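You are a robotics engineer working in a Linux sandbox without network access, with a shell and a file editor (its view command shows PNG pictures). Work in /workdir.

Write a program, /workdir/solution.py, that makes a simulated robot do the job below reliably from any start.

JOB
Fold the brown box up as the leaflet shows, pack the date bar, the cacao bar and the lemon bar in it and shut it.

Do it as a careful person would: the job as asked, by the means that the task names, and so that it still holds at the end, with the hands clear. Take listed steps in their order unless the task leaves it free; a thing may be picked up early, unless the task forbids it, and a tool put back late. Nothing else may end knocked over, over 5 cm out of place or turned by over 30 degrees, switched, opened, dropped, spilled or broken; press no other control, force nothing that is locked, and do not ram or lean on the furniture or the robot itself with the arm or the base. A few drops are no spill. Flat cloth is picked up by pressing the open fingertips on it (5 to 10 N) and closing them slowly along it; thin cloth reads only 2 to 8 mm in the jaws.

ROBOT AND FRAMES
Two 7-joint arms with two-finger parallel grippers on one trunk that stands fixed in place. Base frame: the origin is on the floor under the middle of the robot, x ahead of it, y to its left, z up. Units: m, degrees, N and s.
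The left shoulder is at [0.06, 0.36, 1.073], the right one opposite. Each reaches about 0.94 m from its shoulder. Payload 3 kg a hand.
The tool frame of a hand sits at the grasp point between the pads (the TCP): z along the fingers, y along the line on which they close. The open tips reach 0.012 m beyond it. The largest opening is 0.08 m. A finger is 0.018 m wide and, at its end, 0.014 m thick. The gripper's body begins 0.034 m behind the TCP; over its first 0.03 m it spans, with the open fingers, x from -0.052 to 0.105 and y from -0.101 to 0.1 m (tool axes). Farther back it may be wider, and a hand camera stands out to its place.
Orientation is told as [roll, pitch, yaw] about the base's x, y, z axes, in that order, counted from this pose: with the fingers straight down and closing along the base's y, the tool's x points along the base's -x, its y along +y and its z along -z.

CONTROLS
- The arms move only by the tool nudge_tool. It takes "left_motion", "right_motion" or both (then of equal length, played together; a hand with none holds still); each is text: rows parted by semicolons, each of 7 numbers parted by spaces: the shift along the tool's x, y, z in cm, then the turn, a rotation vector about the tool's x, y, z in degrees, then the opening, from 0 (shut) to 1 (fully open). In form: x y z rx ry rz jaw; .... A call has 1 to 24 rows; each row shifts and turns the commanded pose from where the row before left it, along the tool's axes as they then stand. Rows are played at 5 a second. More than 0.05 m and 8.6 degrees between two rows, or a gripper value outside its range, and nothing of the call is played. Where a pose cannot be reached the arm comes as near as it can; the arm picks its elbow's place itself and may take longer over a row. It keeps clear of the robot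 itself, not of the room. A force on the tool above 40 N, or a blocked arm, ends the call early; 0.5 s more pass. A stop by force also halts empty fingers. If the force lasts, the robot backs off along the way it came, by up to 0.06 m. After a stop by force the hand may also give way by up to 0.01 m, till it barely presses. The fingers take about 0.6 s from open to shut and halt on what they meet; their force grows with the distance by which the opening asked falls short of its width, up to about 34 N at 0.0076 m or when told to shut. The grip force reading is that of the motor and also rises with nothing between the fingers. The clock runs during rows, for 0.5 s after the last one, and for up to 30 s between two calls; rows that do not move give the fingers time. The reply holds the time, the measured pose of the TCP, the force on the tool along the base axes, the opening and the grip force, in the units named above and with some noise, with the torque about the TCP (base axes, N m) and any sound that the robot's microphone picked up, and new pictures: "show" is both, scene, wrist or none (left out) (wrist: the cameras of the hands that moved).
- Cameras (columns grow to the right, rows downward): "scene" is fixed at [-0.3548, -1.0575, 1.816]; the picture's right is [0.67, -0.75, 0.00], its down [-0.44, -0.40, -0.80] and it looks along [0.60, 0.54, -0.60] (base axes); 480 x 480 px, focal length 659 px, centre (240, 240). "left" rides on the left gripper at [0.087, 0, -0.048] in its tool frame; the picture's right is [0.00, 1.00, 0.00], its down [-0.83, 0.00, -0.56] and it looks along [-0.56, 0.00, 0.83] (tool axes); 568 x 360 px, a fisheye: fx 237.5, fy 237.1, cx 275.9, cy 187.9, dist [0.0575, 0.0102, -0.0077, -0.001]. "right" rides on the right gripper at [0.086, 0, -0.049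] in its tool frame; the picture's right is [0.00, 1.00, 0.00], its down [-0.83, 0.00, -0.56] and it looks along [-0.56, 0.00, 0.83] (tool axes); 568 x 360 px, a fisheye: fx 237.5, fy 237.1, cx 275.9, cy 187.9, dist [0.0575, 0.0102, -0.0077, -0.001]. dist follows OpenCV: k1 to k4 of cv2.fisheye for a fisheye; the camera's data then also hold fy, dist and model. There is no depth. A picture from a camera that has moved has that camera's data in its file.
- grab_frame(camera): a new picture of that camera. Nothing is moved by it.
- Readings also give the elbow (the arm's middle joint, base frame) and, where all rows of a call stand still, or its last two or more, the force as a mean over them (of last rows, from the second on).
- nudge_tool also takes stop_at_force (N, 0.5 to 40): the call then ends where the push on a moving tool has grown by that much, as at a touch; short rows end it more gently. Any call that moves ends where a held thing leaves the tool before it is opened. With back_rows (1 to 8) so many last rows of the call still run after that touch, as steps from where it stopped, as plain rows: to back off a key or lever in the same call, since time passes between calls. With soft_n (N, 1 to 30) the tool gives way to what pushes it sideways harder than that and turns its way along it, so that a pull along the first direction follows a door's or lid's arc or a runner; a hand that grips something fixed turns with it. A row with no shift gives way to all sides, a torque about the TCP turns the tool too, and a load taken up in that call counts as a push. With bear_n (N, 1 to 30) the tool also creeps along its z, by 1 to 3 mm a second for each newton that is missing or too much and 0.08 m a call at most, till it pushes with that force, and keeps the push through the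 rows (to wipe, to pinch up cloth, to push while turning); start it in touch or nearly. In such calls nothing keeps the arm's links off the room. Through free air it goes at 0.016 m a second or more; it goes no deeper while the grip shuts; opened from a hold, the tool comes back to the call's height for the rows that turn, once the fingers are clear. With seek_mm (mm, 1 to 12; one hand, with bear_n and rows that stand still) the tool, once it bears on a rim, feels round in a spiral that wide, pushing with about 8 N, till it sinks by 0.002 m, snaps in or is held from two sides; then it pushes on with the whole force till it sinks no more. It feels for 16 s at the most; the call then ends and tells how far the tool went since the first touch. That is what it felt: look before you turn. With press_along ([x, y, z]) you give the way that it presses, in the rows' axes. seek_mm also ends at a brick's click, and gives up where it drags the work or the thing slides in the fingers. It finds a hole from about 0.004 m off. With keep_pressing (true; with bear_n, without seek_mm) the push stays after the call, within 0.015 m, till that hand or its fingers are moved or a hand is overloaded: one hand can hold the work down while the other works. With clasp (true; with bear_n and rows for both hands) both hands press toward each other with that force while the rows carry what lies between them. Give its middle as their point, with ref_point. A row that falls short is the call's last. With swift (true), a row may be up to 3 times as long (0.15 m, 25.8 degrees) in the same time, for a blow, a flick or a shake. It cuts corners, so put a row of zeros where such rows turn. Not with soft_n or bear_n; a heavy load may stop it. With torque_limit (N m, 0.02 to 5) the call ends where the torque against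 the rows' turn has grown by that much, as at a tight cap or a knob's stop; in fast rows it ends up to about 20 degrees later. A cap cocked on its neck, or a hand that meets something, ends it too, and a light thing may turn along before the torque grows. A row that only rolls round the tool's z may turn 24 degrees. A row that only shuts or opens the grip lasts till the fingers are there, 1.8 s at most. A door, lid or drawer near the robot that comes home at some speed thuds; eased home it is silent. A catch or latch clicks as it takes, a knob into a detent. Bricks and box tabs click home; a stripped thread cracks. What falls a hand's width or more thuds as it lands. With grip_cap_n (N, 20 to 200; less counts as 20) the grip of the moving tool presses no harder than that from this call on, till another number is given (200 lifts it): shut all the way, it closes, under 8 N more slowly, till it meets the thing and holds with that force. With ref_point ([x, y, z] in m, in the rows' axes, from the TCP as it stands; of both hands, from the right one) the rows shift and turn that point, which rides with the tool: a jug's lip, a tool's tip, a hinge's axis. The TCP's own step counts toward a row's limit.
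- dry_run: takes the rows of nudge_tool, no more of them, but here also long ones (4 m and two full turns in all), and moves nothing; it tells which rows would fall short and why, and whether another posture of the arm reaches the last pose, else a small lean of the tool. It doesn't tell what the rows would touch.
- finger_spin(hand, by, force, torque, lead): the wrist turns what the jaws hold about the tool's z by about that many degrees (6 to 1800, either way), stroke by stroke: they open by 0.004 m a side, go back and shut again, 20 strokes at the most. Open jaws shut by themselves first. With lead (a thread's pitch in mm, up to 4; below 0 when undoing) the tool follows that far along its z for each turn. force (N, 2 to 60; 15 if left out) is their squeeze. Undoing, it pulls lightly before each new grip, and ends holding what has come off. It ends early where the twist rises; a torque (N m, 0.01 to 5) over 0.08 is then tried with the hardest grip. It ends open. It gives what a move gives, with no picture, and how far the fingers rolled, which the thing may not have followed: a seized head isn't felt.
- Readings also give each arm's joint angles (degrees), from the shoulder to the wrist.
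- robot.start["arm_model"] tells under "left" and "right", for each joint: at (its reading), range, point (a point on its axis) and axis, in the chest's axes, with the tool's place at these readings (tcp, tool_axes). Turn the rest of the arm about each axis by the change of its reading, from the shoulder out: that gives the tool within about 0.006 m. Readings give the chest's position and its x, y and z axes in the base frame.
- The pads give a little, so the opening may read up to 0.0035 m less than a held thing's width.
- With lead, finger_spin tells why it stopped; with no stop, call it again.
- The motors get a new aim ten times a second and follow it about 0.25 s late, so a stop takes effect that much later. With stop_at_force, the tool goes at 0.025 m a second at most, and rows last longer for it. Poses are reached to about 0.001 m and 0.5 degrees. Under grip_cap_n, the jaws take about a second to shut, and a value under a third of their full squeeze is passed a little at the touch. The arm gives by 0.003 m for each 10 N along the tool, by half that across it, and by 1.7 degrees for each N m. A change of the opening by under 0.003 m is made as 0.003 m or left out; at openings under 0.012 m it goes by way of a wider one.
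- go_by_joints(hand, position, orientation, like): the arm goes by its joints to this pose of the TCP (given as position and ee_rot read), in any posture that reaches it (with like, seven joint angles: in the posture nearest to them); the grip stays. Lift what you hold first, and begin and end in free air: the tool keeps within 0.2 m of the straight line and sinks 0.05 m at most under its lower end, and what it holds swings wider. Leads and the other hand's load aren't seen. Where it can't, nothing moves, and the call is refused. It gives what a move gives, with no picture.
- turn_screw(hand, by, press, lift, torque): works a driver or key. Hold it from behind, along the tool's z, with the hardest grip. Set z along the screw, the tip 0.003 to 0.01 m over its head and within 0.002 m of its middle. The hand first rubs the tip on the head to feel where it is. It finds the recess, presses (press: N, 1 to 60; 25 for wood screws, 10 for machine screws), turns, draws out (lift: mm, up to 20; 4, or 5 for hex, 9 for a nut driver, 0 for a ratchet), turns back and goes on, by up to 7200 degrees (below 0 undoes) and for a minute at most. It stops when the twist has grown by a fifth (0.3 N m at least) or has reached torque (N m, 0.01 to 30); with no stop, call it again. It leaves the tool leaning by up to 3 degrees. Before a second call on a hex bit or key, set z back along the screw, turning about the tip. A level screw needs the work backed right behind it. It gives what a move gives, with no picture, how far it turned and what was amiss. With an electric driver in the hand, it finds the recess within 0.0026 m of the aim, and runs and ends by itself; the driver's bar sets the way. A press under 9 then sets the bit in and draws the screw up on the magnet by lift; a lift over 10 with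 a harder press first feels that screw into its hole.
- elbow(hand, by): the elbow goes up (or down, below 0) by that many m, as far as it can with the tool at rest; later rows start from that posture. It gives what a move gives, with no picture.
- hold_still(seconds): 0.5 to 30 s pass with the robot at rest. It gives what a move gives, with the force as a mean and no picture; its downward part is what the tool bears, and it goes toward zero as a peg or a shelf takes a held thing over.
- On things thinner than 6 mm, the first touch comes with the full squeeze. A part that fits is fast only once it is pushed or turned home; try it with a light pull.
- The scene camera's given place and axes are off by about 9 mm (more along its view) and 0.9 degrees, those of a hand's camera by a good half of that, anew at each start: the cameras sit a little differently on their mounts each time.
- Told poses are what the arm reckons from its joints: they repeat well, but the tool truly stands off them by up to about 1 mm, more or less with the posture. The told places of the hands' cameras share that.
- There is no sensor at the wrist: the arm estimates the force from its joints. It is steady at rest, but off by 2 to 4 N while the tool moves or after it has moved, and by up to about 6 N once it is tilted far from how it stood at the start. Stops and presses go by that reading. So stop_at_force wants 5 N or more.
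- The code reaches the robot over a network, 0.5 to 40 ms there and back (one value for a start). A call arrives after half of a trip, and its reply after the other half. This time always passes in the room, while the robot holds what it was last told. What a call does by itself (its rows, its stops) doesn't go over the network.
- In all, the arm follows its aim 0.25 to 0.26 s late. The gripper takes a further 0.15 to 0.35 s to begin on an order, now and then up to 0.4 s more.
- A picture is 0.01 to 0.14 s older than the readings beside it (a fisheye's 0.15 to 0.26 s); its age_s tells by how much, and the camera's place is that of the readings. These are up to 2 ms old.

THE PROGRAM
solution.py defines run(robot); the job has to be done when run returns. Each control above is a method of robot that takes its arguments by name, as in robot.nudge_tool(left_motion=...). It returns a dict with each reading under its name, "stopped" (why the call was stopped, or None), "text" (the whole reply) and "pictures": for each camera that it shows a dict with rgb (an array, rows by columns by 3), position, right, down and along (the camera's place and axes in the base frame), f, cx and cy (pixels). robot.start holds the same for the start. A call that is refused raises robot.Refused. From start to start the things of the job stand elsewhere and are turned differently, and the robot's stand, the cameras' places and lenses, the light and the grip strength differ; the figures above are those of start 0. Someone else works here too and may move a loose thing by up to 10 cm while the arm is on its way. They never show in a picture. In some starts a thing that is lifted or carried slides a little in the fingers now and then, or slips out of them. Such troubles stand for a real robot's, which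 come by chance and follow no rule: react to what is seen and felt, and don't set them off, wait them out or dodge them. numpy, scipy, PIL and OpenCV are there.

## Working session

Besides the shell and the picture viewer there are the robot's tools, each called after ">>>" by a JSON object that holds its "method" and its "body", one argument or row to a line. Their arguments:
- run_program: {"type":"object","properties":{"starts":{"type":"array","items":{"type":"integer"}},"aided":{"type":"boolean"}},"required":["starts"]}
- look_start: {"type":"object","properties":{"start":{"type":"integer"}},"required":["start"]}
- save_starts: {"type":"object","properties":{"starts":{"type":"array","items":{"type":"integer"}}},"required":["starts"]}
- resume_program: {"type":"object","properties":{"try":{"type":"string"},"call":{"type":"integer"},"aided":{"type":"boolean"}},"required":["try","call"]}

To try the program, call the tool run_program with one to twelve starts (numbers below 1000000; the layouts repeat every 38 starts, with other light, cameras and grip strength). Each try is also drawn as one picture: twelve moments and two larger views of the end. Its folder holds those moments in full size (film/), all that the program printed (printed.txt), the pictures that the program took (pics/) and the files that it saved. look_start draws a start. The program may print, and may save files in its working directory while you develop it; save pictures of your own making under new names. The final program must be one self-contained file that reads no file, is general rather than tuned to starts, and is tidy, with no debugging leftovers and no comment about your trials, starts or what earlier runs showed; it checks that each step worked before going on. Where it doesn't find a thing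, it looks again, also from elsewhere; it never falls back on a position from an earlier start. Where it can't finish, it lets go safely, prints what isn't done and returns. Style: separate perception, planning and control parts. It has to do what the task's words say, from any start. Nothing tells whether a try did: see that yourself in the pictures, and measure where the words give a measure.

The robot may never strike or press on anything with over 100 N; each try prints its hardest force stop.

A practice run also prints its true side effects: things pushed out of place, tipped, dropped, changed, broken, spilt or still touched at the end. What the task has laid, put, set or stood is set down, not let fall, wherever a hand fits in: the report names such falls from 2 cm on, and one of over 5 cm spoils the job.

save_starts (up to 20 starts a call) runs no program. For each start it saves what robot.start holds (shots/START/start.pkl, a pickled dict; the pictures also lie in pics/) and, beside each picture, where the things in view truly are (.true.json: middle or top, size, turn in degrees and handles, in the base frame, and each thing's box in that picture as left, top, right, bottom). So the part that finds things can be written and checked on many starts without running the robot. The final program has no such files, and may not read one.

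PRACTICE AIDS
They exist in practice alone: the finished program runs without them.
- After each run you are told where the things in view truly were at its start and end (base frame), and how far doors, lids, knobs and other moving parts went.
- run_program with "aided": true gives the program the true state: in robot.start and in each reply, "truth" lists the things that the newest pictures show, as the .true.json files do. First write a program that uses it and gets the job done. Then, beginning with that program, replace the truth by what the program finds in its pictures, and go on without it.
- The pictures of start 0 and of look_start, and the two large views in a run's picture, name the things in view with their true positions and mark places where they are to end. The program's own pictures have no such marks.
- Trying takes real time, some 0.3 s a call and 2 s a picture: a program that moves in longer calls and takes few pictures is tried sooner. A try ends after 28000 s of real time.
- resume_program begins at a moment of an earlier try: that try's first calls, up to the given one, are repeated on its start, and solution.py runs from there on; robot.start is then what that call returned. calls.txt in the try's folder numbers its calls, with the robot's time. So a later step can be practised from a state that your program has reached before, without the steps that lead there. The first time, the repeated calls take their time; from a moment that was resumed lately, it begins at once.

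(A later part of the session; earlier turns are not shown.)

View /workdir/runs/053_start160/film.png

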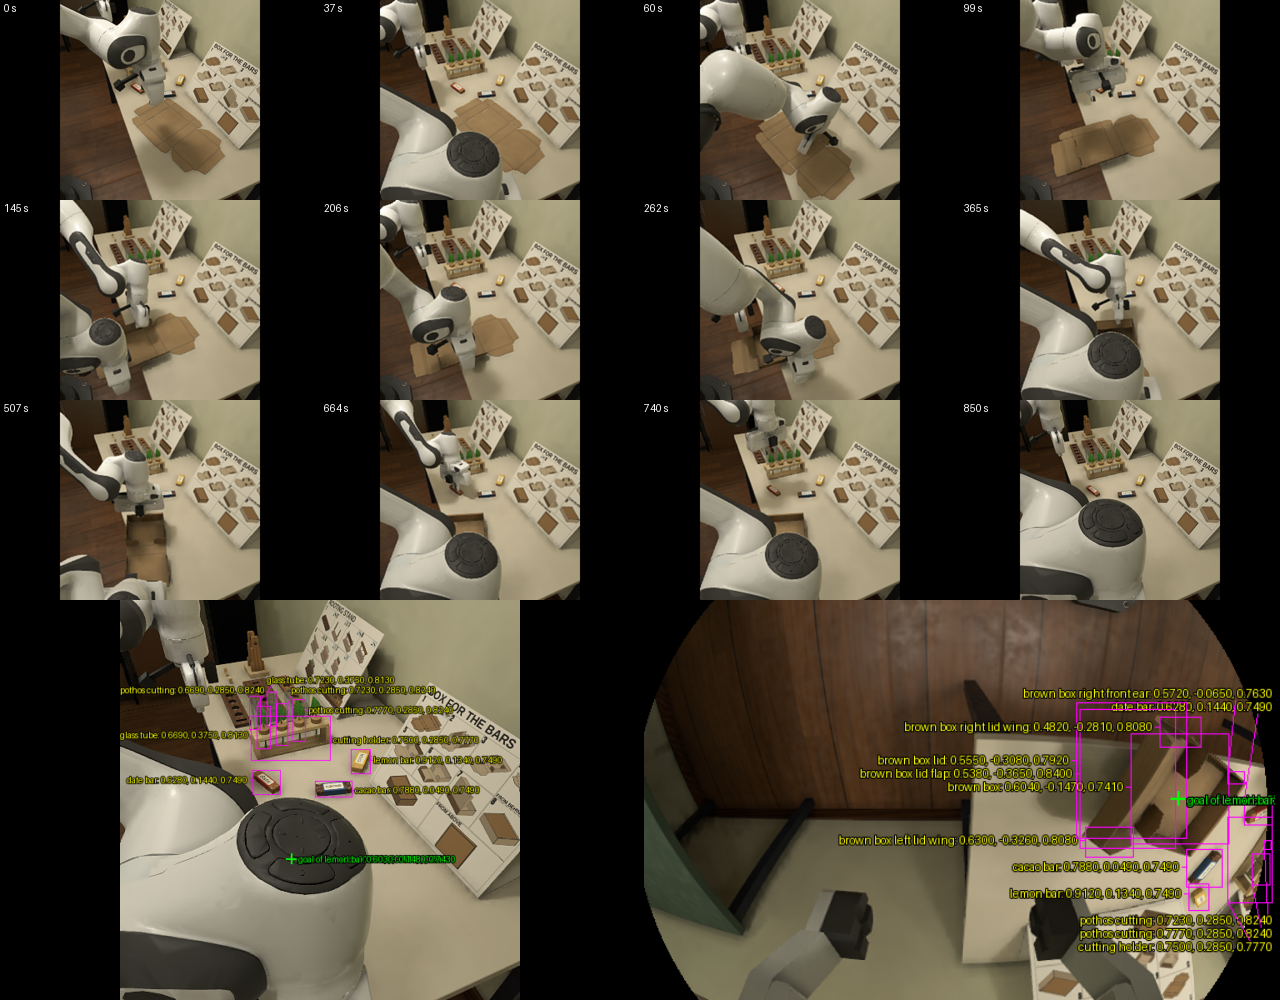

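```bash
cd /workdir; cat dev/src/e_job.py
```

```text
# ------------------------------------------------------------------- the job
ATTEMPTS = 5


class Job:
    """The steps of the leaflet, each of them checked by a look and repeated where it hasn't worked."""

    def __init__(self, robot):
        self.robot = robot
        self.arms = Arms(robot)
        self.scene = Scene()

    def steps(self):
        return [
            ("finding the box and the bars", self.survey),
            ("folding up the first side", self.first_side),
            ("folding up the second side", self.second_side),
            ("turning in the ears", self.ears),
            ("raising the front wall", self.front_wall),
            ("rolling the front wall over the ears", self.roll),
            ("folding the lid's flap and wings", self.flap_and_wings),
            ("raising the back wall", self.back_wall),
            ("packing the bars", self.pack),
            ("shutting the lid", self.shut),
        ]

    # Getting about

    def travel(self, hand, goal, height=90.0):
        """Go up, across and down to the goal, clear of the box."""
        arms, scene = self.arms, self.scene
        if scene.box is not None:
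            height = max(height, np.vstack(plates(scene.box, scene.bends))[:, 2].max() + 35)
        start = arms.aim[hand]
        up = [raised(start, height - start[2])] if start[2] < height - 5 else []
        arms.play({hand: up + [raised(goal, max(0, height - goal[2]))]})
        arms.settle(hand)
        arms.play({hand: [goal] * 2}, 25)

    def aside(self, hand):
        way = self.arms.aim[hand]
        return np.r_[500, lane(self.scene) + (380 if hand == "left" else -340), ALOFT, way[3], 0, 0, way[6]]

    def step_aside(self, hand):
        if np.linalg.norm((self.aside(hand) - self.arms.aim[hand])[:3]) > 10:
            self.safely(self.travel, hand, self.aside(hand), ALOFT)

    def safely(self, action, *arguments):
        """Carry out an action; if it is broken off, get both hands free."""
        try:
            action(*arguments)
        except Halt:
            debug_halt() #dbg
            self.let_go()

    def let_go(self, hands=HANDS):
        """Raise the hands clear of everything, and bring the arms aside in a plain posture."""
        for hand in hands:
            self.arms.retreat(hand)
        for hand in hands:
            self.arms.unwind(hand, np.r_[self.aside(hand)[:2], 260, 0, 0, 0, 0])
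            self.arms.settle(hand)

    # Looking

    def view(self, hand, pose):
        self.safely(self.travel, hand, pose, ALOFT)
        return self.scene.view(hand, self.robot.grab_frame(camera=hand)["pictures"][hand])

    def look(self, outcomes=({},), along=70.0):
        """Look down on the box with the right hand; gives the view."""
        scene = self.scene
        self.let_go([hand for hand in HANDS if self.arms.twisted(hand)])
        self.step_aside("left")
        guess, elsewhere = scene.box, [Place(600, y, 180) for y in (-30, -230, 120)]
        for _ in range(6):
            view = self.view("right", overlook("right", guess.world((0, along)), wrap(guess.yaw, 225, 180)))
            if scene.find_box(view, outcomes):
                debug_look(self) #dbg
                if np.linalg.norm(scene.box.xy - guess.xy) < 40 and abs(wrap(scene.box.yaw - guess.yaw)) < 15:
                    return view
                guess = scene.box
            elif elsewhere:
                guess = elsewhere.pop(0)
        raise Trouble("the box cannot be found")

    def survey(self):
        scene = self.scene
        view = scene.view("right", self.robot.start["pictures"]["right"])
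        elsewhere = [(450, -150), (450, -330), (450, 30), (490, -240)]
        while not (scene.find_blank(view) and self.calibrate()):
            if not elsewhere:
                raise Trouble("the flat box cannot be made out")
            self.step_aside("left")
            view = self.view("right", overlook("right", elsewhere.pop(0), 180, 0, 340))
        self.find_bars()

    def calibrate(self):
        """Look at the flat box from several sides with both hands; tells whether the views agree."""
        centre = self.scene.box.world((0, 60))
        self.step_aside("left")
        right = [self.view("right", overlook("right", centre + (0, y), facing))
                 for y, facing in ((90, 125), (0, 180), (-90, 260))]
        self.step_aside("right")
        near = (590, max(centre[1] + 170, -40))
        left = [self.view("left", overlook("left", near, facing, 8, 320)) for facing in (205, 150)]
        return self.scene.calibrate({"left": left, "right": right})

    def find_bars(self):
        """Find the loose bars, and chart what else stands on the table."""
        self.step_aside("right")
        names, views = self.scene.loose, []
        for shift in ((0, 0), (0, 130), (-30, -80)):
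            views += [self.view("left", pose) for pose in vantages(shift)]
            names = [name for name in names if not self.scene.find_bar(views[-3:], name)]
            if not names:
                self.scene.chart_clutter(views)
                debug_bars(self) #dbg
                return
        raise Trouble("the %s bar cannot be found" % names[0])

    # Moving the box

    def bring(self, name, slack=8.0):
        """Move the box to a station, unless it lies within `slack` of it."""
        scene = self.scene
        goal = station(scene, name)
        debug("GOAL", name, goal) #dbg
        standing = [side for side, wall in SIDES.items() if scene.bends.get(wall + " side", 0) > 50]
        for limit in slack + np.arange(0, 10, 2) + 4 * (not standing):
            box = scene.box
            goal = Place(*goal.xy, wrap(goal.yaw, box.yaw))
            if np.linalg.norm(goal.xy - box.xy) < limit and abs(goal.yaw - box.yaw) < min(limit - 3, 12):
                return
            self.step_aside("left")
            self.safely(*((self.carry, goal, standing[0]) if standing else (self.drag, goal)))
            self.look()
        raise Trouble("the box cannot be moved")

    def drag(self, goal):
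        """Draw the flat box along under two fingertips, first away from the bars."""
        arms, box = self.arms, self.scene.box
        # The fingers slip on the card, so they go a little farther than it has to.
        slip = (goal.xy - box.xy) / 5
        press = waypoint("right", ROOM, (*box.xy - slip / 2, CARD - 6), 180, jaw=80)
        self.travel("right", raised(press, 18))
        arms.play({"right": [press]}, 4); report(self, "pressed")
        end = Place(*goal.xy + slip, goal.yaw)
        path = slide_path(press, box, [Place(box.xy[0], min(box.xy[1], end.xy[1]), box.yaw), end])
        self.scene.box = goal
        arms.play({"right": path}, 8); report(self, "dragged")
        arms.play({"right": [raised(path[-1], 15)]})

    def carry(self, goal, side):
        """Take the box by a side wall and slide it, turning it where it has most room."""
        arms, box = self.arms, self.scene.box
        spin = goal.yaw - box.yaw
        grip = astride("right", box, side, (0, 10, 20 if self.scene.loose else 36), 0, 56, spin=spin)
        self.travel("right", raised(grip, 45))
        self.grip_wall("right", [grip] * 2 + [with_jaw(grip, 0)] * 4)
        path = slide_path(with_jaw(grip, 0), box, [Place(*np.minimum(box.xy, goal.xy), box.yaw + spin / 2), goal])
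        self.scene.box = goal
        arms.play({"right": path}, carrying=True); report(self, "carried")
        free = with_jaw(path[-1], 50)
        arms.play({"right": [free] * 4 + [raised(free, 45)]}, 25)

    def grip_wall(self, hand, path):
        self.arms.play({hand: path}, 20); report(self, "gripped")
        if not self.arms.holds(hand, 1.2, 8):
            raise Halt("the wall is not in the jaws")

    def hold_wall(self, hand, side, end):
        """Hold the box by a side wall near one end."""
        box = self.scene.box
        grip = side_grip(hand, box, side, end)
        self.travel(hand, side_grip(hand, box, side, end, up=65))
        self.grip_wall(hand, [grip] * 2 + [with_jaw(grip, 0)] * 4)

    def release_wall(self, hand, side, end, lean=18.0, jaw=50.0):
        above = side_grip(hand, self.scene.box, side, end, lean, jaw, 70)
        self.arms.play({hand: [with_jaw(self.arms.aim[hand], jaw)] * 3 + [above]}, 25)

    # Folding

    def achieve(self, name, outcomes, action, *arguments, along=70.0):
        """Repeat an action at a station till the first of the outcomes is seen from that far along the box."""
        for _ in range(ATTEMPTS):
            self.bring(name)
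            self.safely(action, *arguments)
            self.look(outcomes, along)
            if self.scene.shows(outcomes[0]):
                return
            self.let_go()
        raise Trouble("the card does not stay folded")

    def fold(self, worker, path, hold):
        """One hand holds the box down while the other takes a panel round."""
        arms, holder = self.arms, other(worker)
        enter, lift, over, leave = path
        goals = {worker: raised(enter[0], 10), holder: raised(hold, PRESS + 12)}
        for hand in ("right", "left"):
            self.travel(hand, goals[hand])
        arms.play({worker: enter, holder: ease_down(hold)}, 7); report(self, "entered")
        arms.play({worker: lift}, 10); report(self, "lifted")
        arms.play({worker: over}, 12); report(self, "over", worker)
        arms.play({worker: leave}, 25)
        arms.play({holder: [raised(hold, PRESS + 12)]})

    def first_side(self):
        side = near_side(self.scene.box)[0]

        def action():
            box, outward = self.scene.box, 90 - 90 * side
            path = fold_path("left", box, (side * SIDE_X, near_side(box)[1]), outward, SIDE_L, 139, 28)
            self.fold("left", path, hold_down("right", box, (-40 * side, 55 * side), outward + 115, 15))

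        self.achieve("side", outcomes_of(SIDES[side] + " side", 68, 30, 0), action)

    def second_side(self):
        side = -1 if "right side" in self.scene.bends else 1

        def action():
            box, worker = self.scene.box, SIDES[side]
            path = fold_path(worker, box, (side * SIDE_X, -46), 90 - 90 * side, SIDE_L, 139, 26)
            self.fold(worker, path, hold_down(other(worker), box, (-40 * side, 35), 90 + 90 * side, 6))

        self.achieve("front", outcomes_of(SIDES[side] + " side", 68, 30, 0), action)

    def ears(self):
        def action(side, end):
            arms, worker, holder = self.arms, SIDES[side], SIDES[-side]
            enter, sweep, pinch, leave = ear_path(worker, self.scene.box, side, end)
            if worker == "right":
                self.travel(worker, enter[0])
            self.hold_wall(holder, -side, -end)
            if worker == "left":
                self.travel(worker, enter[0])
            arms.play({worker: enter[1:]}, 20)
            arms.play({worker: sweep}, 10); report(self, "swept", "left")
            arms.play({worker: pinch}); report(self, "pinched", "left")
            arms.play({worker: leave}, 15)
            self.release_wall(holder, -side, -end)

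        for side, end in ((1, -1), (-1, 1), (1, 1), (-1, -1)):
            self.achieve("front", outcomes_of(ear_name(side, end), 92, 40, 0), action, side, end)

    def front_wall(self):
        def action():
            arms, length = self.arms, WALL_L + TOP_L + INNER_L
            enter, lift, over, leave = fold_path("left", self.scene.box, (-10, -WALL_Y), -90, length, 86, 30, -20)
            self.hold_wall("right", 1, 1)
            self.travel("left", raised(enter[0], 10))
            arms.play({"left": enter, "right": [raised(arms.aim["right"], -2)]}, 7); report(self, "entered", "left")
            arms.play({"left": lift}, 10); report(self, "lifted", "left")
            arms.play({"left": over}, 12); report(self, "over", "left")
            arms.play({"left": leave}, 25)
            self.release_wall("right", 1, 1)

        self.achieve("front", outcomes_of("front wall", 38, 0), action)

    def roll(self):
        def shape(front, top, inner, sides):
            return {"front wall": front, "wall top": top, "inner wall": inner, "right side": sides, "left side": sides}

        outcomes = [shape(89, 87, 92, 89.5), shape(52, 49, 2, 68), shape(40, 25, 0, 68), shape(38, 0, 0, 68)]
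        self.achieve("roll", outcomes, self.roll_over)

    def roll_over(self):
        """The left hand brings the wall over the ears while the right one sets the sides upright in turn."""
        arms, box = self.arms, self.scene.box
        enter, lift, over, down, pinch = roll_path(box, self.scene.fitted["wall top"] > 35)
        self.hold_wall("right", 1, 1)
        arms.play({"right": [side_grip("right", box, 1, 1, 0, 0, 17)]}, 3, 4); report(self, "upright", "left")
        self.travel("left", enter)
        arms.play({"left": lift}, 12); report(self, "lifted", "left")
        arms.play({"left": over[:-1]}, 10); report(self, "over", "left")
        behind = (0, 45, 10)
        for side, lean in ((-1, 22), (1, 6)):
            self.release_wall("right", -side, 1, 0, 30); report(self, "freed", "left")
            above, grip = (side_grip("right", box, side, 1, lean, 56, up) for up in (65, 20))
            arms.play({"right": [shifted(arms.aim["right"], box, behind), shifted(above, box, behind), above]})
            self.grip_wall("right", [grip] + [with_jaw(grip, 0)] * 4)
            arms.play({"right": [side_grip("right", box, side, 1, 0, 0, 18)]}, 3, 4); report(self, "upright", "left")
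            if side < 0:
                arms.play({"left": over[-1:]}, 5); report(self, "over", "left")
        self.release_wall("right", 1, 1, 0, 30); report(self, "freed", "left")
        arms.play({"right": [shifted(arms.aim["right"], box, behind), self.aside("right")]}, 30)
        arms.play({"left": down}, 5); report(self, "down", "left")
        self.lock_tabs(pinch)

    def lock_tabs(self, pinch):
        """Pinch the double wall and press it down till both tabs have clicked."""
        arms = self.arms
        free, seat = with_jaw(pinch, 30), waypoint("left", self.scene.box, (0, -WALL_Y + 4, 48), 0)
        arms.clicks = 0
        for attempt in range(3):
            if attempt:
                arms.play({"left": [raised(free, 55)] * 4 + [free]}, 10)
            arms.play({"left": [with_jaw(pinch, 22)] * 3 + [pinch] * 6}, grip_cap_n=20); report(self, "pinched", "left")
            arms.play({"left": [raised(pinch, -16 - attempt)] * 3}, 3); report(self, "sunk", "left")
            arms.play({"left": [pinch] + [free] * 3 + [raised(free, 55)]}, 20, grip_cap_n=200); report(self, "open", "left")
            arms.play({"left": [raised(seat, 14)] * 4 + [raised(seat, 3)]}, 20)
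            arms.play({"left": [raised(seat, -15)] * 3}, 3); report(self, "seat", "left")
            arms.play({"left": [raised(seat, 14)]}, 10)
            if arms.clicks >= 2:
                return

    def flap_and_wings(self):
        def flap():
            box = self.scene.box
            path = fold_path("left", box, (30, FLAP_Y), 90, FLAP_L, 125, 26, -14)
            self.fold("left", path, hold_down("right", box, (-30, 153), 270, 12, -18))

        def wing(side):
            box, worker = self.scene.box, SIDES[-side]
            path = fold_path(worker, box, (side * WING_X, 214), 90 - 90 * side, WING_L, 180, 25)
            self.fold(worker, path, hold_down(other(worker), box, (-28 * side, 160), 90 + 90 * side, 20))

        self.achieve("lid", outcomes_of("flap", 64, 0), flap, along=210)
        for side, name in SIDES.items():
            self.achieve("lid", outcomes_of(name + " wing", 89, 45, 0), wing, side)

    def back_wall(self):
        def action():
            box = self.scene.box
            enter, lift, leave = back_path(box, 45, -1.5)
            self.fold("right", (enter, lift[:6], lift[6:], leave), hold_down("left", box, (20, -35), 270, 0))

        self.achieve("pack", outcomes_of("back wall", 30, 0), action)

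    # Packing

    def pack(self):
        """The first two bars go to the sides, which leaves room for the fingers around the third."""
        scene = self.scene
        self.find_bars()
        for side in (1, -1, 0):
            for _ in range(6):
                x = berth(scene, scene.loose[0])
                if x is not None and (x * side > 46 if side else abs(x) < 16):
                    del scene.loose[0]
                    break
                self.step_aside("right")
                self.safely(self.shove if x is not None and x * side > 22 else self.fetch, side)
                if not scene.find_bar([self.look()], scene.loose[0]):
                    self.find_bars()
                debug_bars(self) #dbg
            else:
                raise Trouble("the %s bar does not go in" % scene.loose[0])

    def fetch(self, side):
        """Take a bar and set it down in the box, toward one side or in the middle."""
        arms = self.arms
        grasp, *carry = self.approach()
        jaw = arms.least_order("left", BAR_SHUT)
        arms.play({"left": [raised(grasp, 24)]}, 25)
        arms.lower("left", grasp, 3)
        arms.play({"left": [grasp] + [with_jaw(grasp, jaw)] * 5}); report(self, "picked")
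        if not arms.holds("left", BAR_SHUT - 1, BAR_W + 4):
            raise Halt("the bar is not in the jaws")
        box = self.scene.box
        carry = [with_jaw(way, jaw) for way in carry]
        over = in_box(box, 28 * side, jaw, BAR_LIFTS[1] - CARD - 0.5)
        porch = np.r_[carry[-1][:3], over[3:]]
        try:
            arms.play({"left": carry + [porch, np.r_[porch[:2], over[2:]], over]}, 20, carrying=True); report(self, "over")
            arms.lower("left", in_box(box, 28 * side, jaw), 8)
        except Halt:
            self.put_back(porch, grasp[2])
            raise
        free = with_jaw(arms.aim["left"], 40)
        arms.play({"left": [free] * 5 + [raised(free, 25), raised(free, 55)]}, 15); report(self, "placed")
        if side:
            self.shove(side)

    def put_back(self, porch, height):
        """Set a bar that is still held down in front of the box."""
        arms = self.arms
        if arms.holds("left", BAR_SHUT - 1, BAR_W + 4):
            up = np.r_[arms.aim["left"][:2], height + BAR_LIFTS[1], arms.aim["left"][3:]]
            arms.play({"left": [up, np.r_[porch[:2], up[2:]]]}, 20)
            arms.lower("left", np.r_[porch[:2], height, up[3:]], 0)

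    def approach(self):
        """Come to hover over a bar that a close look has confirmed; gives the path that takes it to the box."""
        scene, arms = self.scene, self.arms
        confirmed = None
        for _ in range(10):
            name, pick, pull = next_move(scene)
            scene.loose.sort(key=lambda key: key != name)
            if pull:
                self.pull_clear(name, *pull)
                confirmed = None
                continue
            hover = raised(pick[0], 105)
            if confirmed == name and np.abs(hover - arms.aim["left"]).max() < 10:
                arms.play({"left": [hover]})
                return pick
            confirmed = name if scene.find_bar([self.view("left", hover)], name) else None
            debug_bars(self) #dbg
            if not confirmed:
                self.find_bars()
        raise Trouble("the %s bar cannot be grasped" % scene.loose[0])

    def pull_clear(self, name, start, shift):
        """Draw a bar by its top out of a place where the hand doesn't fit around it."""
        arms, bars = self.arms, self.scene.bars
        end, bars[name] = shifted(start, ROOM, shift), Place(*bars[name].xy + shift[:2], bars[name].yaw)
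        debug("PULL", name, start.round(), bars[name]) #dbg
        self.travel("left", raised(start, 40), ALOFT)
        arms.lower("left", raised(start, 5), 0)
        arms.play({"left": [start] * 2}, 3); report(self, "pressed")
        arms.play({"left": [end]}, 8); report(self, "pulled")
        arms.play({"left": [raised(end, 15)]})

    def shove(self, side):
        """Push the bar on that side of the box toward the wall with shut fingers."""
        arms, box = self.arms, self.scene.box
        above = in_box(box, -10 * side, 0, 55)
        self.travel("left", above, 0)
        arms.play({"left": [above] * 2 + [in_box(box, -10 * side, 0, 22)]}, 20)
        arms.lower("left", in_box(box, -10 * side, 0), 3)
        arms.play({"left": [in_box(box, 22 * side, 0)] * 2}, 6); report(self, "shoved")
        arms.play({"left": [in_box(box, 14 * side, 0), in_box(box, 14 * side, 0, 55)]}, 15)

    # Shutting

    def shut(self):
        def shape(back, lid, flap):
            return {"back wall": back, "lid": lid, "flap": flap}

        outcomes = [shape(87, 94, 84), shape(85, 84, 75), shape(80, 70, 64)]
        outcomes += [shape(back, lid, 64) for lid in (50, 25, 0) for back in (32, 47)]
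        for _ in range(ATTEMPTS):
            self.bring("pack", 50)
            self.safely(self.close_lid)
            self.look(outcomes, 150)
            if self.scene.shows(outcomes[0]):
                return
        raise Trouble("the lid does not stay shut")

    def close_lid(self):
        """The right hand brings the lid down while the left one tucks its flap in."""
        arms, box = self.arms, self.scene.box
        enter, lift, lower = lid_path(box, self.scene.fitted["back wall"])
        hold = on_front(box)
        self.travel("right", enter[0])
        self.travel("left", raised(hold, PRESS + 12))
        arms.play({"left": ease_down(hold), "right": enter[1:]}, 10); report(self, "entered", "right")
        arms.play({"right": lift}, 12); report(self, "lifted", "right")
        ready = at_flap(box, 22, 20, 24)
        arms.play({"left": [raised(hold, 10), shifted(hold, box, (0, -40, 45)), shifted(ready, box, (0, -20, 5))]}, 15)
        arms.play({"right": lower}, 6); report(self, "lowered", "right")
        arms.play({"left": [ready] + [at_flap(box, 23, bend) for bend in (40, 55, 70)]}, 8); report(self, "met", "right")
        arms.play({"left": [at_flap(box, 22, bend) for bend in (80, 92, 106, 120)]}, 8); report(self, "tucked", "right")
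        stages = ((19, 120, 20), (16, 120, 20), (13, 115, 19), (10, 100, 13))
        arms.play({"right": [over_lid(box, gape, 3.5) for gape, _, _ in stages],
                   "left": [at_flap(box, *stage) for stage in stages]}); report(self, "in", "right")
        arms.play({"left": [shifted(arms.aim["left"], box, by) for by in ((0, -14, 3), (0, -60, 25))]}, 15); report(self, "away", "right")
        for gape, push in ((5, 3), (2, 4), (0, 5)):
            arms.play({"right": [over_lid(box, gape, push)]}, 3); report(self, "pressed", "right")
        free = shifted(over_lid(box, 0), box, (0, 4, 8))
        arms.play({"right": [over_lid(box, 0), free, raised(free, 60)]}, 8); report(self, "done", "right")


def run(robot):
    job = Job(robot)
    steps = job.steps()
    for done, (_, step) in enumerate(steps):
        try:
            step()
        except Exception as trouble:
            print("Stopped: %s. Not done: %s." % (trouble, "; ".join(what for what, _ in steps[done:])))
            job.let_go()
            return
    job.step_aside("right")
```

```bash
cd /workdir; cat dev/src/d_ctrl.py; python3 dev/loc.py build 0 99 1
```

```text
# ------------------------------------------------------------------- control
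class Arms:
    """Plays waypoints and keeps track of the commanded poses."""

    def __init__(self, robot):
        self.robot = robot
        self.reply = robot.start
        self.postures = {hand: robot.start[hand + "_joint angles"] for hand in HANDS}
        self.aim = {hand: self.measured(hand) for hand in HANDS}
        self.strayed = set()
        self.clicks = 0

    def measured(self, hand):
        axes = Rotation.from_euler("xyz", self.reply[hand + "_ee_rot"], degrees=True).as_matrix()
        swing = np.cross([0, 0, 1], axes[:, 2])
        swing *= np.degrees(np.arccos(min(1.0, axes[2, 2]))) / max(np.linalg.norm(swing), 1e-9)
        twist = turn(-swing) @ axes
        yaw = wrap(np.degrees(np.arctan2(twist[1, 0], twist[0, 0])), YAW_MIDDLE[hand])
        position = np.array(self.reply[hand + "_position"]) * 1000 - [0, 0, TABLE_Z]
        return np.array([*position, yaw, *swing[:2], min(80.0, self.opening(hand))])

    def opening(self, hand):
        return self.reply[hand + "_opening"] * 1000

    def holds(self, hand, thinnest, thickest):
        return thinnest < self.opening(hand) < thickest and self.reply[hand + "_grip_force"] > 1.5

    def twisted(self, hand):
        """Whether the arm has drifted into a posture with its shoulder turned over."""
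        return abs(self.reply[hand + "_joint angles"][2]) > 70

    def settle(self, hand):
        """Count on from where the hand truly is."""
        self.aim[hand] = with_jaw(self.measured(hand), self.aim[hand][6])

    def play(self, paths, step=40.0, spin=8.0, carrying=False, **options):
        """Move each hand through its waypoints, all starting together."""
        rows = {hand: subdivide(self.aim[hand], path, step, spin) for hand, path in paths.items()}
        count = max(map(len, rows.values()))
        rows = {hand: ways + ways[-1:] * (count - len(ways)) for hand, ways in rows.items()}
        for first in range(0, count, 24):
            text = self.nudge({hand: ways[first:first + 24] for hand, ways in rows.items()}, options)
            if self.reply["stopped"]:
                if carrying or "held thing" not in text:
                    raise Halt(self.reply["stopped"])
                # Card that gives in the jaws is reported as lost, so the rest is still played.
                done = min(first + int(re.search(r"stopped in row (\d+)", text)[1]), count - 1)
                self.play({hand: ways[done:] for hand, ways in rows.items()}, step, spin, **options)
                return
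        if self.strayed & set(paths):
            raise Halt("a pose is out of reach")

    def nudge(self, rows, options):
        motions = {hand + "_motion": ";".join(map(self.row, [self.aim[hand]] + ways, ways))
                   for hand, ways in rows.items()}
        try:
            self.reply = self.robot.nudge_tool(**motions, **options)
        except self.robot.Refused as refusal:
            raise Halt(str(refusal)) from refusal
        debug_reply(self) #dbg
        text = self.reply["text"]
        self.clicks += text.count("click")
        for hand, ways in rows.items():
            self.aim[hand] = ways[-1]
            if self.reply["stopped"]:
                self.settle(hand)
            miss = self.measured(hand) - self.aim[hand]
            self.strayed.discard(hand)
            if hand + " hand out of reach" in text and max(np.linalg.norm(miss[:3]), 2 * np.linalg.norm(miss[3:6])) > 8:
                self.strayed.add(hand)
        return text

    @staticmethod
    def row(start, goal):
        axes = attitude(start)
        spin = Rotation.from_matrix(axes.T @ attitude(goal)).as_rotvec(degrees=True)
        return " ".join("%.4f" % v for v in (*(axes.T @ (goal - start)[:3] / 10), *spin, goal[6] / 80))

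    def lower(self, hand, goal, slack):
        """Come down gently; a touch within `slack` of the goal counts as there."""
        try:
            self.play({hand: [goal]}, 10, stop_at_force=8)
        except Halt:
            if hand in self.strayed or self.aim[hand][2] > goal[2] + slack:
                raise

    def least_order(self, hand, opening):
        """The least opening to ask for that sets the jaws, which go in whole steps, where this one does.

        Asked for nearly the width that they hold, they may shut with their full force. The hand has to be empty.
        """
        way = self.aim[hand]

        def reached(order):
            self.play({hand: [with_jaw(way, order)] * 3})
            reading = self.opening(hand)
            self.play({hand: [way] * 3})
            return reading

        step = reached(opening)
        for less in (0.5, 0.25, 0.125):
            if reached(opening - less) > step - 0.5:
                opening -= less
        debug("JAW", step, opening) #dbg
        return opening

    def retreat(self, hand):
        """Open what is held and draw back along the fingers, whatever they meet."""
        start = self.aim[hand]
        if self.holds(hand, 1.2, 80):
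            start = with_jaw(start, min(80, self.opening(hand) + 12))
        back = shifted(start, ROOM, -np.clip(110 - start[2], 0, 70) * attitude(start)[:, 2])
        for path in ([start] * 5, [back], [raised(back, max(0, 250 - back[2]))]):
            try:
                self.play({hand: path}, 20, grip_cap_n=200)
            except Halt:
                continue

    def unwind(self, hand, goal):
        """Go by the joints to a pose in free air, in a posture like the first one."""
        orientation = Rotation.from_matrix(attitude(goal) @ DOWN).as_euler("xyz", degrees=True)
        position = (goal[:3] + [0, 0, TABLE_Z]) / 1000
        try:
            self.reply = self.robot.go_by_joints(hand=hand, position=position.tolist(),
                                                 orientation=orientation.tolist(), like=list(self.postures[hand]))
        except self.robot.Refused:
            debug("UNWIND REFUSED", hand) #dbg
            return
        debug("UNWOUND", hand, self.reply[hand + "_joint angles"]) #dbg
        self.strayed.discard(hand)
```

```bash
cd /workdir; cat dev/src/c_plan.py
```

```text
# ------------------------------------------------------------------ planning
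# A waypoint is [x, y, z of the TCP, yaw, lean about x, lean about y, opening].
YAW_MIDDLE = {"left": -85.0, "right": 65.0}
LEFT_SHOULDER = np.array([60.0, 360.0, 333.0])
TIP = (0, 0, 12)
CAMERA = (87, 0, -48)
INNER_CORNER = (-8.5, 0, 11.5)
OUTER_CORNER = (7.5, 0, 12)
PRESS = 9.0
ALOFT = 195.0
ROLL_X = -18.0
BAR_OPEN, BAR_SHUT = 50.0, 29.5
BAR_LIFTS = (24.0, 52.5)
PORCH = (0, -170)
CLUTTER_H = 158.0
MARGINS = (4, 1, -3)


def attitude(way):
    return turn([way[4], way[5], 0]) @ turn([0, 0, way[3]]) @ DOWN


def waypoint(hand, place, at, facing, lean=0.0, toward=None, jaw=0.0, part=TIP):
    """Put `part` of the tool at `at`, the camera side facing one way and the wrist leaning another."""
    yaw = wrap(place.yaw + facing - 180, YAW_MIDDLE[hand])
    tilt = lean * unit(place.yaw + (facing if toward is None else toward) + 90)
    way = np.array([0, 0, 0, yaw, *tilt, jaw], float)
    way[:3] = place.world(at) - attitude(way) @ part
    return way


def raised(way, by):
    return way + [0, 0, by, 0, 0, 0, 0]


def shifted(way, place, by):
    return way + np.r_[place.axes @ by, np.zeros(4)]


def with_jaw(way, jaw):
    return np.append(way[:6], jaw)


def subdivide(start, path, step, spin):
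    """Waypoints through the path that lie no more than a step and a spin apart."""
    ways = []
    for goal in path:
        change = goal - start
        n = int(np.ceil(max(np.linalg.norm(change[:3]) / step, 1.05 * np.linalg.norm(change[3:6]) / spin, 1e-3)))
        ways += [with_jaw(start + change * (i + 1) / n, goal[6]) for i in range(n)]
        start = goal
    return ways


def overlook(hand, at, facing, lean=22.0, height=290.0):
    """The hand's camera above a point; the more the wrist leans away from it, the more steeply it looks down."""
    return waypoint(hand, ROOM, (min(at[0], 630), at[1], height), facing, lean, facing + 180, 56, CAMERA)


def vantages(shift):
    """Three poses from which the left hand sees the table beside the box."""
    return [overlook("left", np.add(at, shift), facing, lean, 330)
            for at, facing, lean in (((570, 0), 195, 0), ((590, 150), 170, 0), ((630, 80), 180, -14))]


def nearest_bar(scene, depth=np.inf):
    """How far to the right the loose bars reach that lie within `depth` of the table's edge."""
    corners = [bar_block(bar) for name, bar in scene.bars.items() if name in scene.loose]
    return min([points[:, 1].min() for points in corners if points[:, 0].min() < scene.edge + depth], default=0.0)


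def lane(scene):
    """The y at which the box can be worked on clear of the bars."""
    return min(-200.0, nearest_bar(scene) - 150, nearest_bar(scene, 160) - 200)


def near_side(box):
    """The side of the flat box that faces the robot, and the spot along it at which to lift it."""
    side = 1 if box.axes[0, 0] < 0 else -1
    return side, side * np.interp(wrap(box.yaw, 0, 180), [-30, 0, 20], [10, -35, -48])


def station(scene, name):
    """Where the box has to lie for a step, so that the panel in question overhangs the table's edge."""
    edge, y = scene.edge, lane(scene)
    square = 180 * round(scene.box.yaw / 180)
    flat = Place(0, 0, np.clip(scene.box.yaw, square - 30, square + 30))
    side, along = near_side(flat)
    rim, room = flat.world((side * 119, along)), 190 if side > 0 else 300
    return {
        "side": Place(edge - 36 - rim[0], min(-200, nearest_bar(scene) - room), flat.yaw),
        "front": Place(min(edge + 6, 530), y, 270),
        "roll": Place(edge + 98, min(-188, nearest_bar(scene) - 135), 165),
        "lid": Place(edge + 180, y, 90),
        "pack": Place(min(edge + 78, 603), min(-145, nearest_bar(scene, 220) - 115), 163),
    }[name]


def outcomes_of(crease, *bends):
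    """The bends at which a crease may come to rest, the wanted one first."""
    return [{crease: bend} for bend in bends]


def hold_down(hand, box, at, facing, lean, skew=0.0):
    """Shut fingers bearing on flat card."""
    toward = facing + np.degrees(np.arctan2(skew, lean))
    corner = (7.5, -13 * np.sign(skew), 12)
    return waypoint(hand, box, (*at, CARD - PRESS), facing, np.hypot(lean, skew), toward, part=corner)


def ease_down(hold):
    return [raised(hold, z) for z in np.arange(PRESS + 3, -1, -3)]


def fold_path(hand, box, hinge, outward, length, stop, end_lean, skew=0.0):
    """Get under an overhanging panel, carry it round and crease it flat on its parent."""
    def way(uz, lean):
        at = hinge + uz[0] * unit(outward)
        toward = outward + np.degrees(np.arctan2(skew, lean))
        corner = (-8.5, -13 * np.sign(skew), 11.5)
        return waypoint(hand, box, (*at, uz[1]), outward, np.hypot(lean, skew), toward, part=corner)

    def face(angle, radius, push=0.0):
        return radius * unit(angle) + (CARD / 2 - push) * unit(angle - 90) + [0, CARD / 2]

    ramp = 30.0
    below = 12 * unit(270 - ramp)
    enter = [way((length + 9, 15), ramp), way((length + 9, -15), ramp), way((length - 5, -15), ramp)]
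    lift = [way(face(a, length) + below, ramp) for a in range(0, 61, 12)]
    over = []
    for a in np.linspace(60, stop, round((stop - 60) / 15) + 1)[1:]:
        share = (a - 60) / (stop - 60)
        radius = length + np.interp(a, [120, 180], [-12, 2] if length > 40 else [-11, 8])
        push = np.interp(a, [60, 135, 165, 180], [1, 4, 3, 4] if length > 40 else [1, 4, 2, -3])
        over.append(way(face(a, radius, push), ramp + (end_lean - ramp) * share))
    if stop > 90:
        leave = [face(a, length - 8) for a in (150, 120, 90) if a < stop] + [(length - 2, length + 12)]
    else:
        leave = [face(55, length - 8), (length, length / 2), (length + 5, length)]
    return enter, lift, over, [way(uz, end_lean) for uz in leave]


def astride(hand, box, side, at, lean, jaw, back=0.0, spin=0.0):
    """Jaws across a side wall that leans outward, ready for a spin; `at` is (inward, along the box, up the wall)."""
    facing = wrap(box.yaw + 90 + spin / 2, 235, 180) - box.yaw - spin / 2
    point = turn([0, side * lean, 0]) @ [-side * at[0], at[1], at[2]] + [side * SIDE_X, 0, CARD / 2]
    return waypoint(hand, box, point, facing, np.hypot(lean, back), np.degrees(np.arctan2(back, side * lean)), jaw)


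def ear_path(hand, box, side, end):
    """Sweep an ear round with one finger, then pinch it flat on the side wall."""
    def way(inward, along, lean, jaw=44.0, up=22.0):
        return astride(hand, box, side, (inward, end * (EAR_Y - along), up), lean, jaw)

    enter = [way(-68, -38, 6, up=60), way(-68, -38, 6, up=24)]
    sweep = [way(*p) for p in ((-34, -40, 8), (-15, -32, 11), (-3, -15, 14), (1, 5, 14), (1, 24, 14))]
    pinch = [way(1, 24, 14, 0)] * 4
    leave = [way(1, 24, 14)] * 3 + [way(3, 0, 14), way(3, -22, 14), way(3, -22, 14, up=60)]
    return enter, sweep, pinch, leave


def slide_path(grip, box, route):
    """The waypoints of a hand that takes the box along the route."""
    path, last = [], box
    for goal in route:
        n = int(max(abs(goal.yaw - last.yaw) / 7.5, np.linalg.norm(goal.xy - last.xy) / 15)) + 1
        for share in np.arange(1, n + 1) / n:
            place = Place(*(last.xy + (goal.xy - last.xy) * share), last.yaw + (goal.yaw - last.yaw) * share)
            spin = place.yaw - box.yaw
            tilt = turn([0, 0, spin])[:2, :2] @ grip[4:6]
            path.append(np.r_[place.world(box.local(grip[:3])), grip[3] + spin, tilt, grip[6]])
        last = goal
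    return path


def side_grip(hand, box, side, end, lean=18.0, jaw=50.0, up=20.0):
    """A hold on a side wall near one end, the wrist leaning out past that end."""
    return astride(hand, box, side, (0, end * 42, up), lean, jaw, end * 12)


def roll_path(box, creased):
    """Push the front wall upright, turn the inner wall over its top and fork it down inside.

    A wall that is already creased at its top stands less high, so the fingers then pass lower.
    """
    jaw = 31.0
    inward = np.sign(attitude(waypoint("left", box, (0, 0, 0), 0))[:, 1] @ box.axes[:, 1])

    def way(uz, lean, across, opening=jaw):
        height = min(uz[1], 0.3 * uz[1] + 38.5) if creased else uz[1]
        return waypoint("left", box, (ROLL_X, -WALL_Y - uz[0], height), 0, lean, -90, opening, (0, inward * across, 12))

    back = jaw / 2 + 13.5
    enter = way((102, 37), 10, back)
    lift = [way(uz, lean, back) for uz, lean in (((84, 38), 12), ((72, 44), 17), ((58, 56), 27))]
    lift += [way(uz, 32, back) for uz in ((44, 66), (30, 73), (15, 77), (1, 78))]
    over = [way(uz, lean, back) for uz, lean in (((-14, 77), 32), ((-26, 73), 32), ((-36, 65), 31), ((-42, 54), 30))]
    over.append(way((0.5, 30), 25, -jaw / 2))
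    down = [way((0.5, z), lean, -jaw / 2) for z, lean in ((27, 18), (23, 9), (19, 0), (7, 0))]
    pinch = way((-TOP_L / 2, 8), 0, 0, 0)
    return enter, lift, over, down, pinch


def lid_face(hinge, angle, radius):
    """A point of the lid's outer face, behind and above the foot of the back wall."""
    return np.array([0, CARD / 2 + hinge]) + radius * unit(angle) + CARD / 2 * unit(angle - 90)


def back_path(box, x, start):
    """Get under the end of the lid and bring it upright together with the back wall."""
    def way(uz):
        return waypoint("right", box, (x, WALL_Y + uz[0], uz[1]), 90, 30, part=INNER_CORNER)

    length, below = BACK_L + LID_L, 14 * unit(240)
    first = lid_face(0, start, length) + below
    enter = [way((length + 24, 60)), way((length + 24, 30)), way((length + 14, first[1])), way(first)]
    lift = [way(lid_face(0, a, length) + below) for a in np.linspace(start, 55, 6)]
    lift += [way(lid_face(0, a, length - 16)) for a in (65, 77, 90)]
    leave = [way(lid_face(0, a, length - 16)) for a in (75, 60)]
    leave += [way(lid_face(0, a, length) + below) for a in (45, 30, 20)]
    return enter, lift, leave + [way((length + 20, 60))]


def on_lid(box, at, lean, across):
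    """The right hand, open along the box, with a point of its front finger at `at` (behind the back wall, up)."""
    facing, jaw = 0, 57.0
    ahead = -np.sign(attitude(waypoint("right", box, (0, 0, 0), facing))[:, 1] @ box.axes[:, 1])
    part = (0, ahead * (jaw / 2 + across), 12)
    return waypoint("right", box, (0, WALL_Y + at[0], at[1]), facing, lean, 90, jaw, part)


def lid_path(box, start):
    """Raise the back wall by the end of the lid, then bring the lid over till the rear finger backs the wall."""
    length, below = BACK_L + LID_L, 10 * unit(261)
    first = lid_face(0, start, length) + below
    enter = [on_lid(box, first + step, 30, 13) for step in ((22, 25), (22, 0), (8, 0))]
    lift = [on_lid(box, lid_face(0, a, length) + below, 30, 13) for a in np.linspace(start, 60, 4)]
    lift += [on_lid(box, lid_face(0, a, length - 16), 30, 13) for a in (70, 80, 90)]
    lift += [on_lid(box, lid_face(BACK_L, 180 - gape, radius), 32, 13) for gape, radius in ((75, 104), (60, 88))]
    lower = [on_lid(box, lid_face(BACK_L, 180 - gape, radius), 34, 13)
             for gape, radius in ((48, 72), (40, 65), (33, 63))]
    return enter, lift, lower + [over_lid(box, a) for a in (27, 22)]


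def over_lid(box, gape, push=2.5):
    """One finger on the nearly shut lid, the other behind the back wall."""
    lean, radius = (np.interp(gape, [0, 10, 22, 27], v) for v in ([15, 25, 34, 34], [53, 52, 51.5, 51]))
    return raised(on_lid(box, lid_face(BACK_L, 180 - gape, radius), lean, 0), -push)


def at_flap(box, gape, bend, radius=20.0):
    """The left hand on the flap while that is bent by `bend` on a lid that stands open by `gape`."""
    angle = 180 - gape + bend
    y, z = [WALL_Y, CARD / 2 + BACK_L] + LID_L * unit(180 - gape) + radius * unit(angle) + CARD / 2 * unit(angle - 90)
    return waypoint("left", box, (0, y, z), 270, 22, part=INNER_CORNER)


def on_front(box):
    """The left hand bearing on the top of the front wall."""
    return waypoint("left", box, (0, -69, 46.5 - PRESS + 3), 270, 34, part=OUTER_CORNER)


def hand_points(jaw):
    """Points on the hand that face the table, in the tool's axes."""
    fingers = [(x, side * (jaw / 2 + y), z) for side in SIDES for x in (-9, 0, 9)
               for y, z in ((0, 12), (7, 12), (14, 12), (20, -4), (26, -22))]
    body = [(side * x, y, z) for side in SIDES for y in range(-100, 101, 10) for x, z in ((18, -31), (31, -85))]
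    camera = [(x, side * 17, -44) for side in SIDES for x in range(-55, 116, 10)]
    wrist = [(*55 * unit(angle), z) for angle in range(0, 360, 20) for z in (-100, -160)]
    return np.array(fingers + body + camera + wrist)


def wrist_joint(way):
    """The middle of the left arm's wrist joint in this pose, and its axis, which points to the forearm's side."""
    along = attitude(way)[:, 2]
    arm = way[:3] - 207 * along - LEFT_SHOULDER
    across = arm - (arm @ along) * along
    across /= np.linalg.norm(across)
    return way[:3] - 207 * along - 88 * across, np.cross(across, along)


def within_reach(way, spare):
    """Whether the left arm can take this pose without stretching or twisting to its ends."""
    arm = wrist_joint(way)[0] - LEFT_SHOULDER
    twist = way[3] + 180 - np.degrees(np.arctan2(arm[1], arm[0]))
    return np.linalg.norm(arm) < 708 - spare and spare - 5 < twist < 275 - spare


class Relief:
    """How high things stand around one bar, each taken to be wider than it is by a margin."""

    def __init__(self, scene, name, margin):
        self.chart, self.margin = scene.chart, margin
        self.heights = CLUTTER_H * (self.chart.distance(scene.clutter) < 6 + margin)
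        bars = [bar_block(bar) for key, bar in scene.bars.items() if key != name]
        for solid in bars + plates(scene.box, scene.bends):
            self.heights = np.maximum(self.heights, self.chart.paint([solid], max(margin, 1)) * (solid[:, 2].max() + 1))

    def overlap(self, points):
        return np.sum(points[..., 2] < self.chart.read(self.heights, points))

    def admits(self, path):
        """Whether the left hand can go along the path, which keeps one attitude and opening."""
        if not all(within_reach(way, self.margin) for way in path):
            return False
        points = hand_points(path[0][6]) @ attitude(path[0]).T
        middle, axis = wrist_joint(path[0])
        housing = middle - path[0][:3] + np.outer(np.arange(-50, 131, 20), axis) - [0, 0, 48]
        points = np.vstack([points, housing])
        return not any(self.overlap(way[:3] + points) for way in [path[0], *subdivide(path[0], path[1:], 12, 8)])


def pick_path(relief, bar, box):
    """A grasp across the bar and a low way from there to the front of the box, or None."""
    for lift in BAR_LIFTS:
        for facing in wrap(bar.yaw + 90, 110, 180) + np.array([0, 180]):
            grasp = waypoint("left", ROOM, (*bar.xy, 5), facing, jaw=BAR_OPEN)
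            porch = waypoint("left", ROOM, (*box.world(PORCH), 5 + lift), facing, jaw=BAR_OPEN)
            path = [grasp, raised(grasp, lift), porch]
            load, route = bar_points(bar) - grasp[:3], subdivide(path[1], [porch], 12, 8)
            if relief.admits(path) and not any(relief.overlap(way[:3] + load) for way in route):
                return path
    return None


def bar_points(bar):
    return bar.world([(x, y, 0) for x in np.linspace(-BAR_W, BAR_W, 5) / 2 for y in np.linspace(-BAR_L, BAR_L, 11) / 2])


def presses(bar):
    """Poses in which the lowest corner of a fingertip bears on the bar's top, the surest first."""
    spots = [(0, 0)] + [(x, y) for x in (0, -9, 9) for y in (-31, 31)]
    choices = product((0, 70), spots, (12, 20, 28, 35, 41), range(90, 271, 18), range(-30, 270, 15))
    for jaw, at, lean, toward, facing in choices:
        way = waypoint("left", ROOM, bar.world((*at, BAR_H - 3)), facing, lean, toward, jaw, (0, 0, 0))
        corners = np.array([(x, side * (jaw / 2 + 13), 12) for x in (-8, 8) for side in SIDES]) @ attitude(way).T
        yield shifted(way, ROOM, -corners[corners[:, 2].argmin()])


def free_spots(scene, name, margin):
    """The shifts, the shortest first, that slide a bar freely to where it can be grasped."""
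    bar, tight, wide = scene.bars[name], Relief(scene, name, margin), Relief(scene, name, margin + 8)
    shifts = Chart((-300, -300), (300, 300), 15.0).points.reshape(-1, 3)
    points = bar_points(bar)
    for shift in shifts[np.argsort(np.linalg.norm(shifts, axis=1))[1:]]:
        spot = Place(*bar.xy + shift[:2], bar.yaw)
        if spot.xy[0] < scene.edge + 55 or wide.overlap(points + shift):
            continue
        rubs = max(tight.overlap(points + shift * share) for share in np.linspace(0, 1, 12)) > tight.overlap(points)
        if not rubs and pick_path(wide, spot, scene.box):
            yield shift


def pull_path(scene, name, margin):
    """A way to draw a bar by its top to where it can be grasped: the first pose and the shift, or None."""
    relief = Relief(scene, name, margin)
    shifts = list(islice(free_spots(scene, name, margin), 40))
    for press in presses(scene.bars[name]):
        if relief.admits([press, raised(press, 60)]):
            for shift in shifts:
                if relief.admits([press, shifted(press, ROOM, shift)]):
                    return press, shift
    return None


def next_move(scene):
    """The first loose bar that can be got at, and either the path that takes it or the pull that frees it.

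    A bar that lies askew in the box has to be put right before any other.
    """
    inside = np.abs(scene.box.local(scene.bars[scene.loose[0]].xy)).max() < SIDE_X
    for margin, name in product(MARGINS, scene.loose[:1] if inside else scene.loose):
        pick = pick_path(Relief(scene, name, MARGINS[0]), scene.bars[name], scene.box)
        pull = None if pick else pull_path(scene, name, margin)
        if pick or pull:
            return name, pick, pull
    raise Trouble("the %s bar cannot be reached" % scene.loose[0])


def in_box(box, x, jaw, lift=0.0):
    """The left hand at the height at which it sets a bar on the box's floor."""
    return waypoint("left", box, (x, 2, CARD + 5.5 + lift), 270, jaw=jaw)


def berth(scene, name):
    """Where across the box a bar lies, or None unless it lies lengthwise within it."""
    bar = scene.bars[name]
    x, y = scene.box.local(bar.xy)
    return x if abs(x) < 66 and abs(y) < 24 and abs(wrap(bar.yaw - scene.box.yaw, 0, 180)) < 15 else None
```

>>> {"method": "run_program", "body": {
  "starts": [160],
  "aided": true
}}

```text
start 160: the program ran to its end; ended at 821 s after 434 calls; force stops 0; side effects: none; picture: runs/054_start160/film.png
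truly, at the start (base frame, m): brown box middle [0.713, -0.129, 0.741], turned -162.0 degrees; date bar middle [0.659, 0.159, 0.749], turned -159.0 degrees; brown box inside top [0.714, -0.13, 0.743], turned -162.0 degrees; cacao bar middle [0.788, 0.049, 0.749], turned -103.0 degrees; lemon bar middle [0.912, 0.134, 0.749], turned 139.0 degrees; brown box right side middle [0.615, -0.161, 0.741], turned to 0.0 degrees (shut 90.0, open 0.0); brown box right back ear middle [0.645, -0.249, 0.741], turned to 0.0 degrees (shut 90.0, open 0.0); brown box right front ear middle [0.585, -0.071, 0.741], turned to -0.0 degrees (shut 90.0, open 0.0); pothos cutting middle [0.669, 0.285, 0.824], turned -20.0 degrees; brown box back wall middle [0.743, -0.217, 0.741], turned to -0.0 degrees (shut 90.0, open 0.0); brown box front wall middle [0.684, -0.04, 0.741], turned to -0.0 degrees (shut 90.0, open 0.0); pothos cutting middle [0.723, 0.285, 0.824], turned 20.0 degrees; glass tube middle [0.669, 0.375, 0.813], turned -90.0 degrees; brown box right lid wing middle [0.683, -0.333, 0.741], turned to 0.0 degrees (shut 90.0, open 0.0); brown box wall top middle [0.676, -0.017, 0.741], turned to -0.0 degrees (shut 90.0, open 0.0); brown box inner wall middle [0.668, 0.007, 0.741], turned to 0.0 degrees (shut 90.0, open 0.0)
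truly, at the end (base frame, m): brown box middle [0.605, -0.145, 0.741], turned 164.0 degrees; date bar middle [0.557, -0.128, 0.752], turned 163.0 degrees; brown box inside top [0.604, -0.147, 0.743], turned 164.0 degrees; cacao bar middle [0.657, -0.159, 0.752], turned 166.0 degrees; lemon bar middle [0.607, -0.144, 0.752], turned 163.0 degrees; pothos cutting middle [0.669, 0.285, 0.824], turned -20.0 degrees; pothos cutting middle [0.723, 0.285, 0.824], turned 20.0 degrees; glass tube middle [0.669, 0.375, 0.813], turned -90.0 degrees; cutting holder middle [0.75, 0.285, 0.777], turned -90.0 degrees; pothos cutting middle [0.777, 0.285, 0.824], turned -5.0 degrees; glass tube middle [0.723, 0.375, 0.813], turned -90.0 degrees; brown box wall top middle [0.624, -0.079, 0.785], turned to 87.7 degrees (shut 90.0, open 0.0); brown box front wall middle [0.625, -0.076, 0.763], turned to 89.3 degrees (shut 90.0, open 0.0); brown box inner wall middle [0.623, -0.083, 0.764], turned to 91.4 degrees (shut 90.0, open 0.0); brown box lid flap middle [0.622, -0.087, 0.761], turned to 84.0 degrees (shut 90.0, open 0.0); brown box right side middle [0.526, -0.122, 0.763], turned to 89.8 degrees (shut 90.0, open 0.0)
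truly, parts that move: brown box right side turns from 90 (shut) to 0 (open) degrees: 0 at the start, 0 to 135.7 on the way, 89.8 at the end; brown box right back ear turns from 90 (shut) to 0 (open) degrees: 0 at the start, -2 to 172 on the way, 89.4 at the end; brown box right front ear turns from 90 (shut) to 0 (open) degrees: -0 at the start, -2 to 172 on the way, 89.5 at the end; brown box back wall turns from 90 (shut) to 0 (open) degrees: -0 at the start, -1.3 to 90.7 on the way, 87.2 at the end; brown box front wall turns from 90 (shut) to 0 (open) degrees: -0 at the start, -0.1 to 92.4 on the way, 89.3 at the end; brown box right lid wing turns from 90 (shut) to 0 (open) degrees: 0 at the start, 0 to 172 on the way, 88.3 at the end; brown box wall top turns from 90 (shut) to 0 (open) degrees: -0 at the start, -0 to 97 on the way, 87.7 at the end; brown box inner wall turns from 90 (shut) to 0 (open) degrees: 0 at the start, 0 to 108 on the way, 91.4 at the end
```

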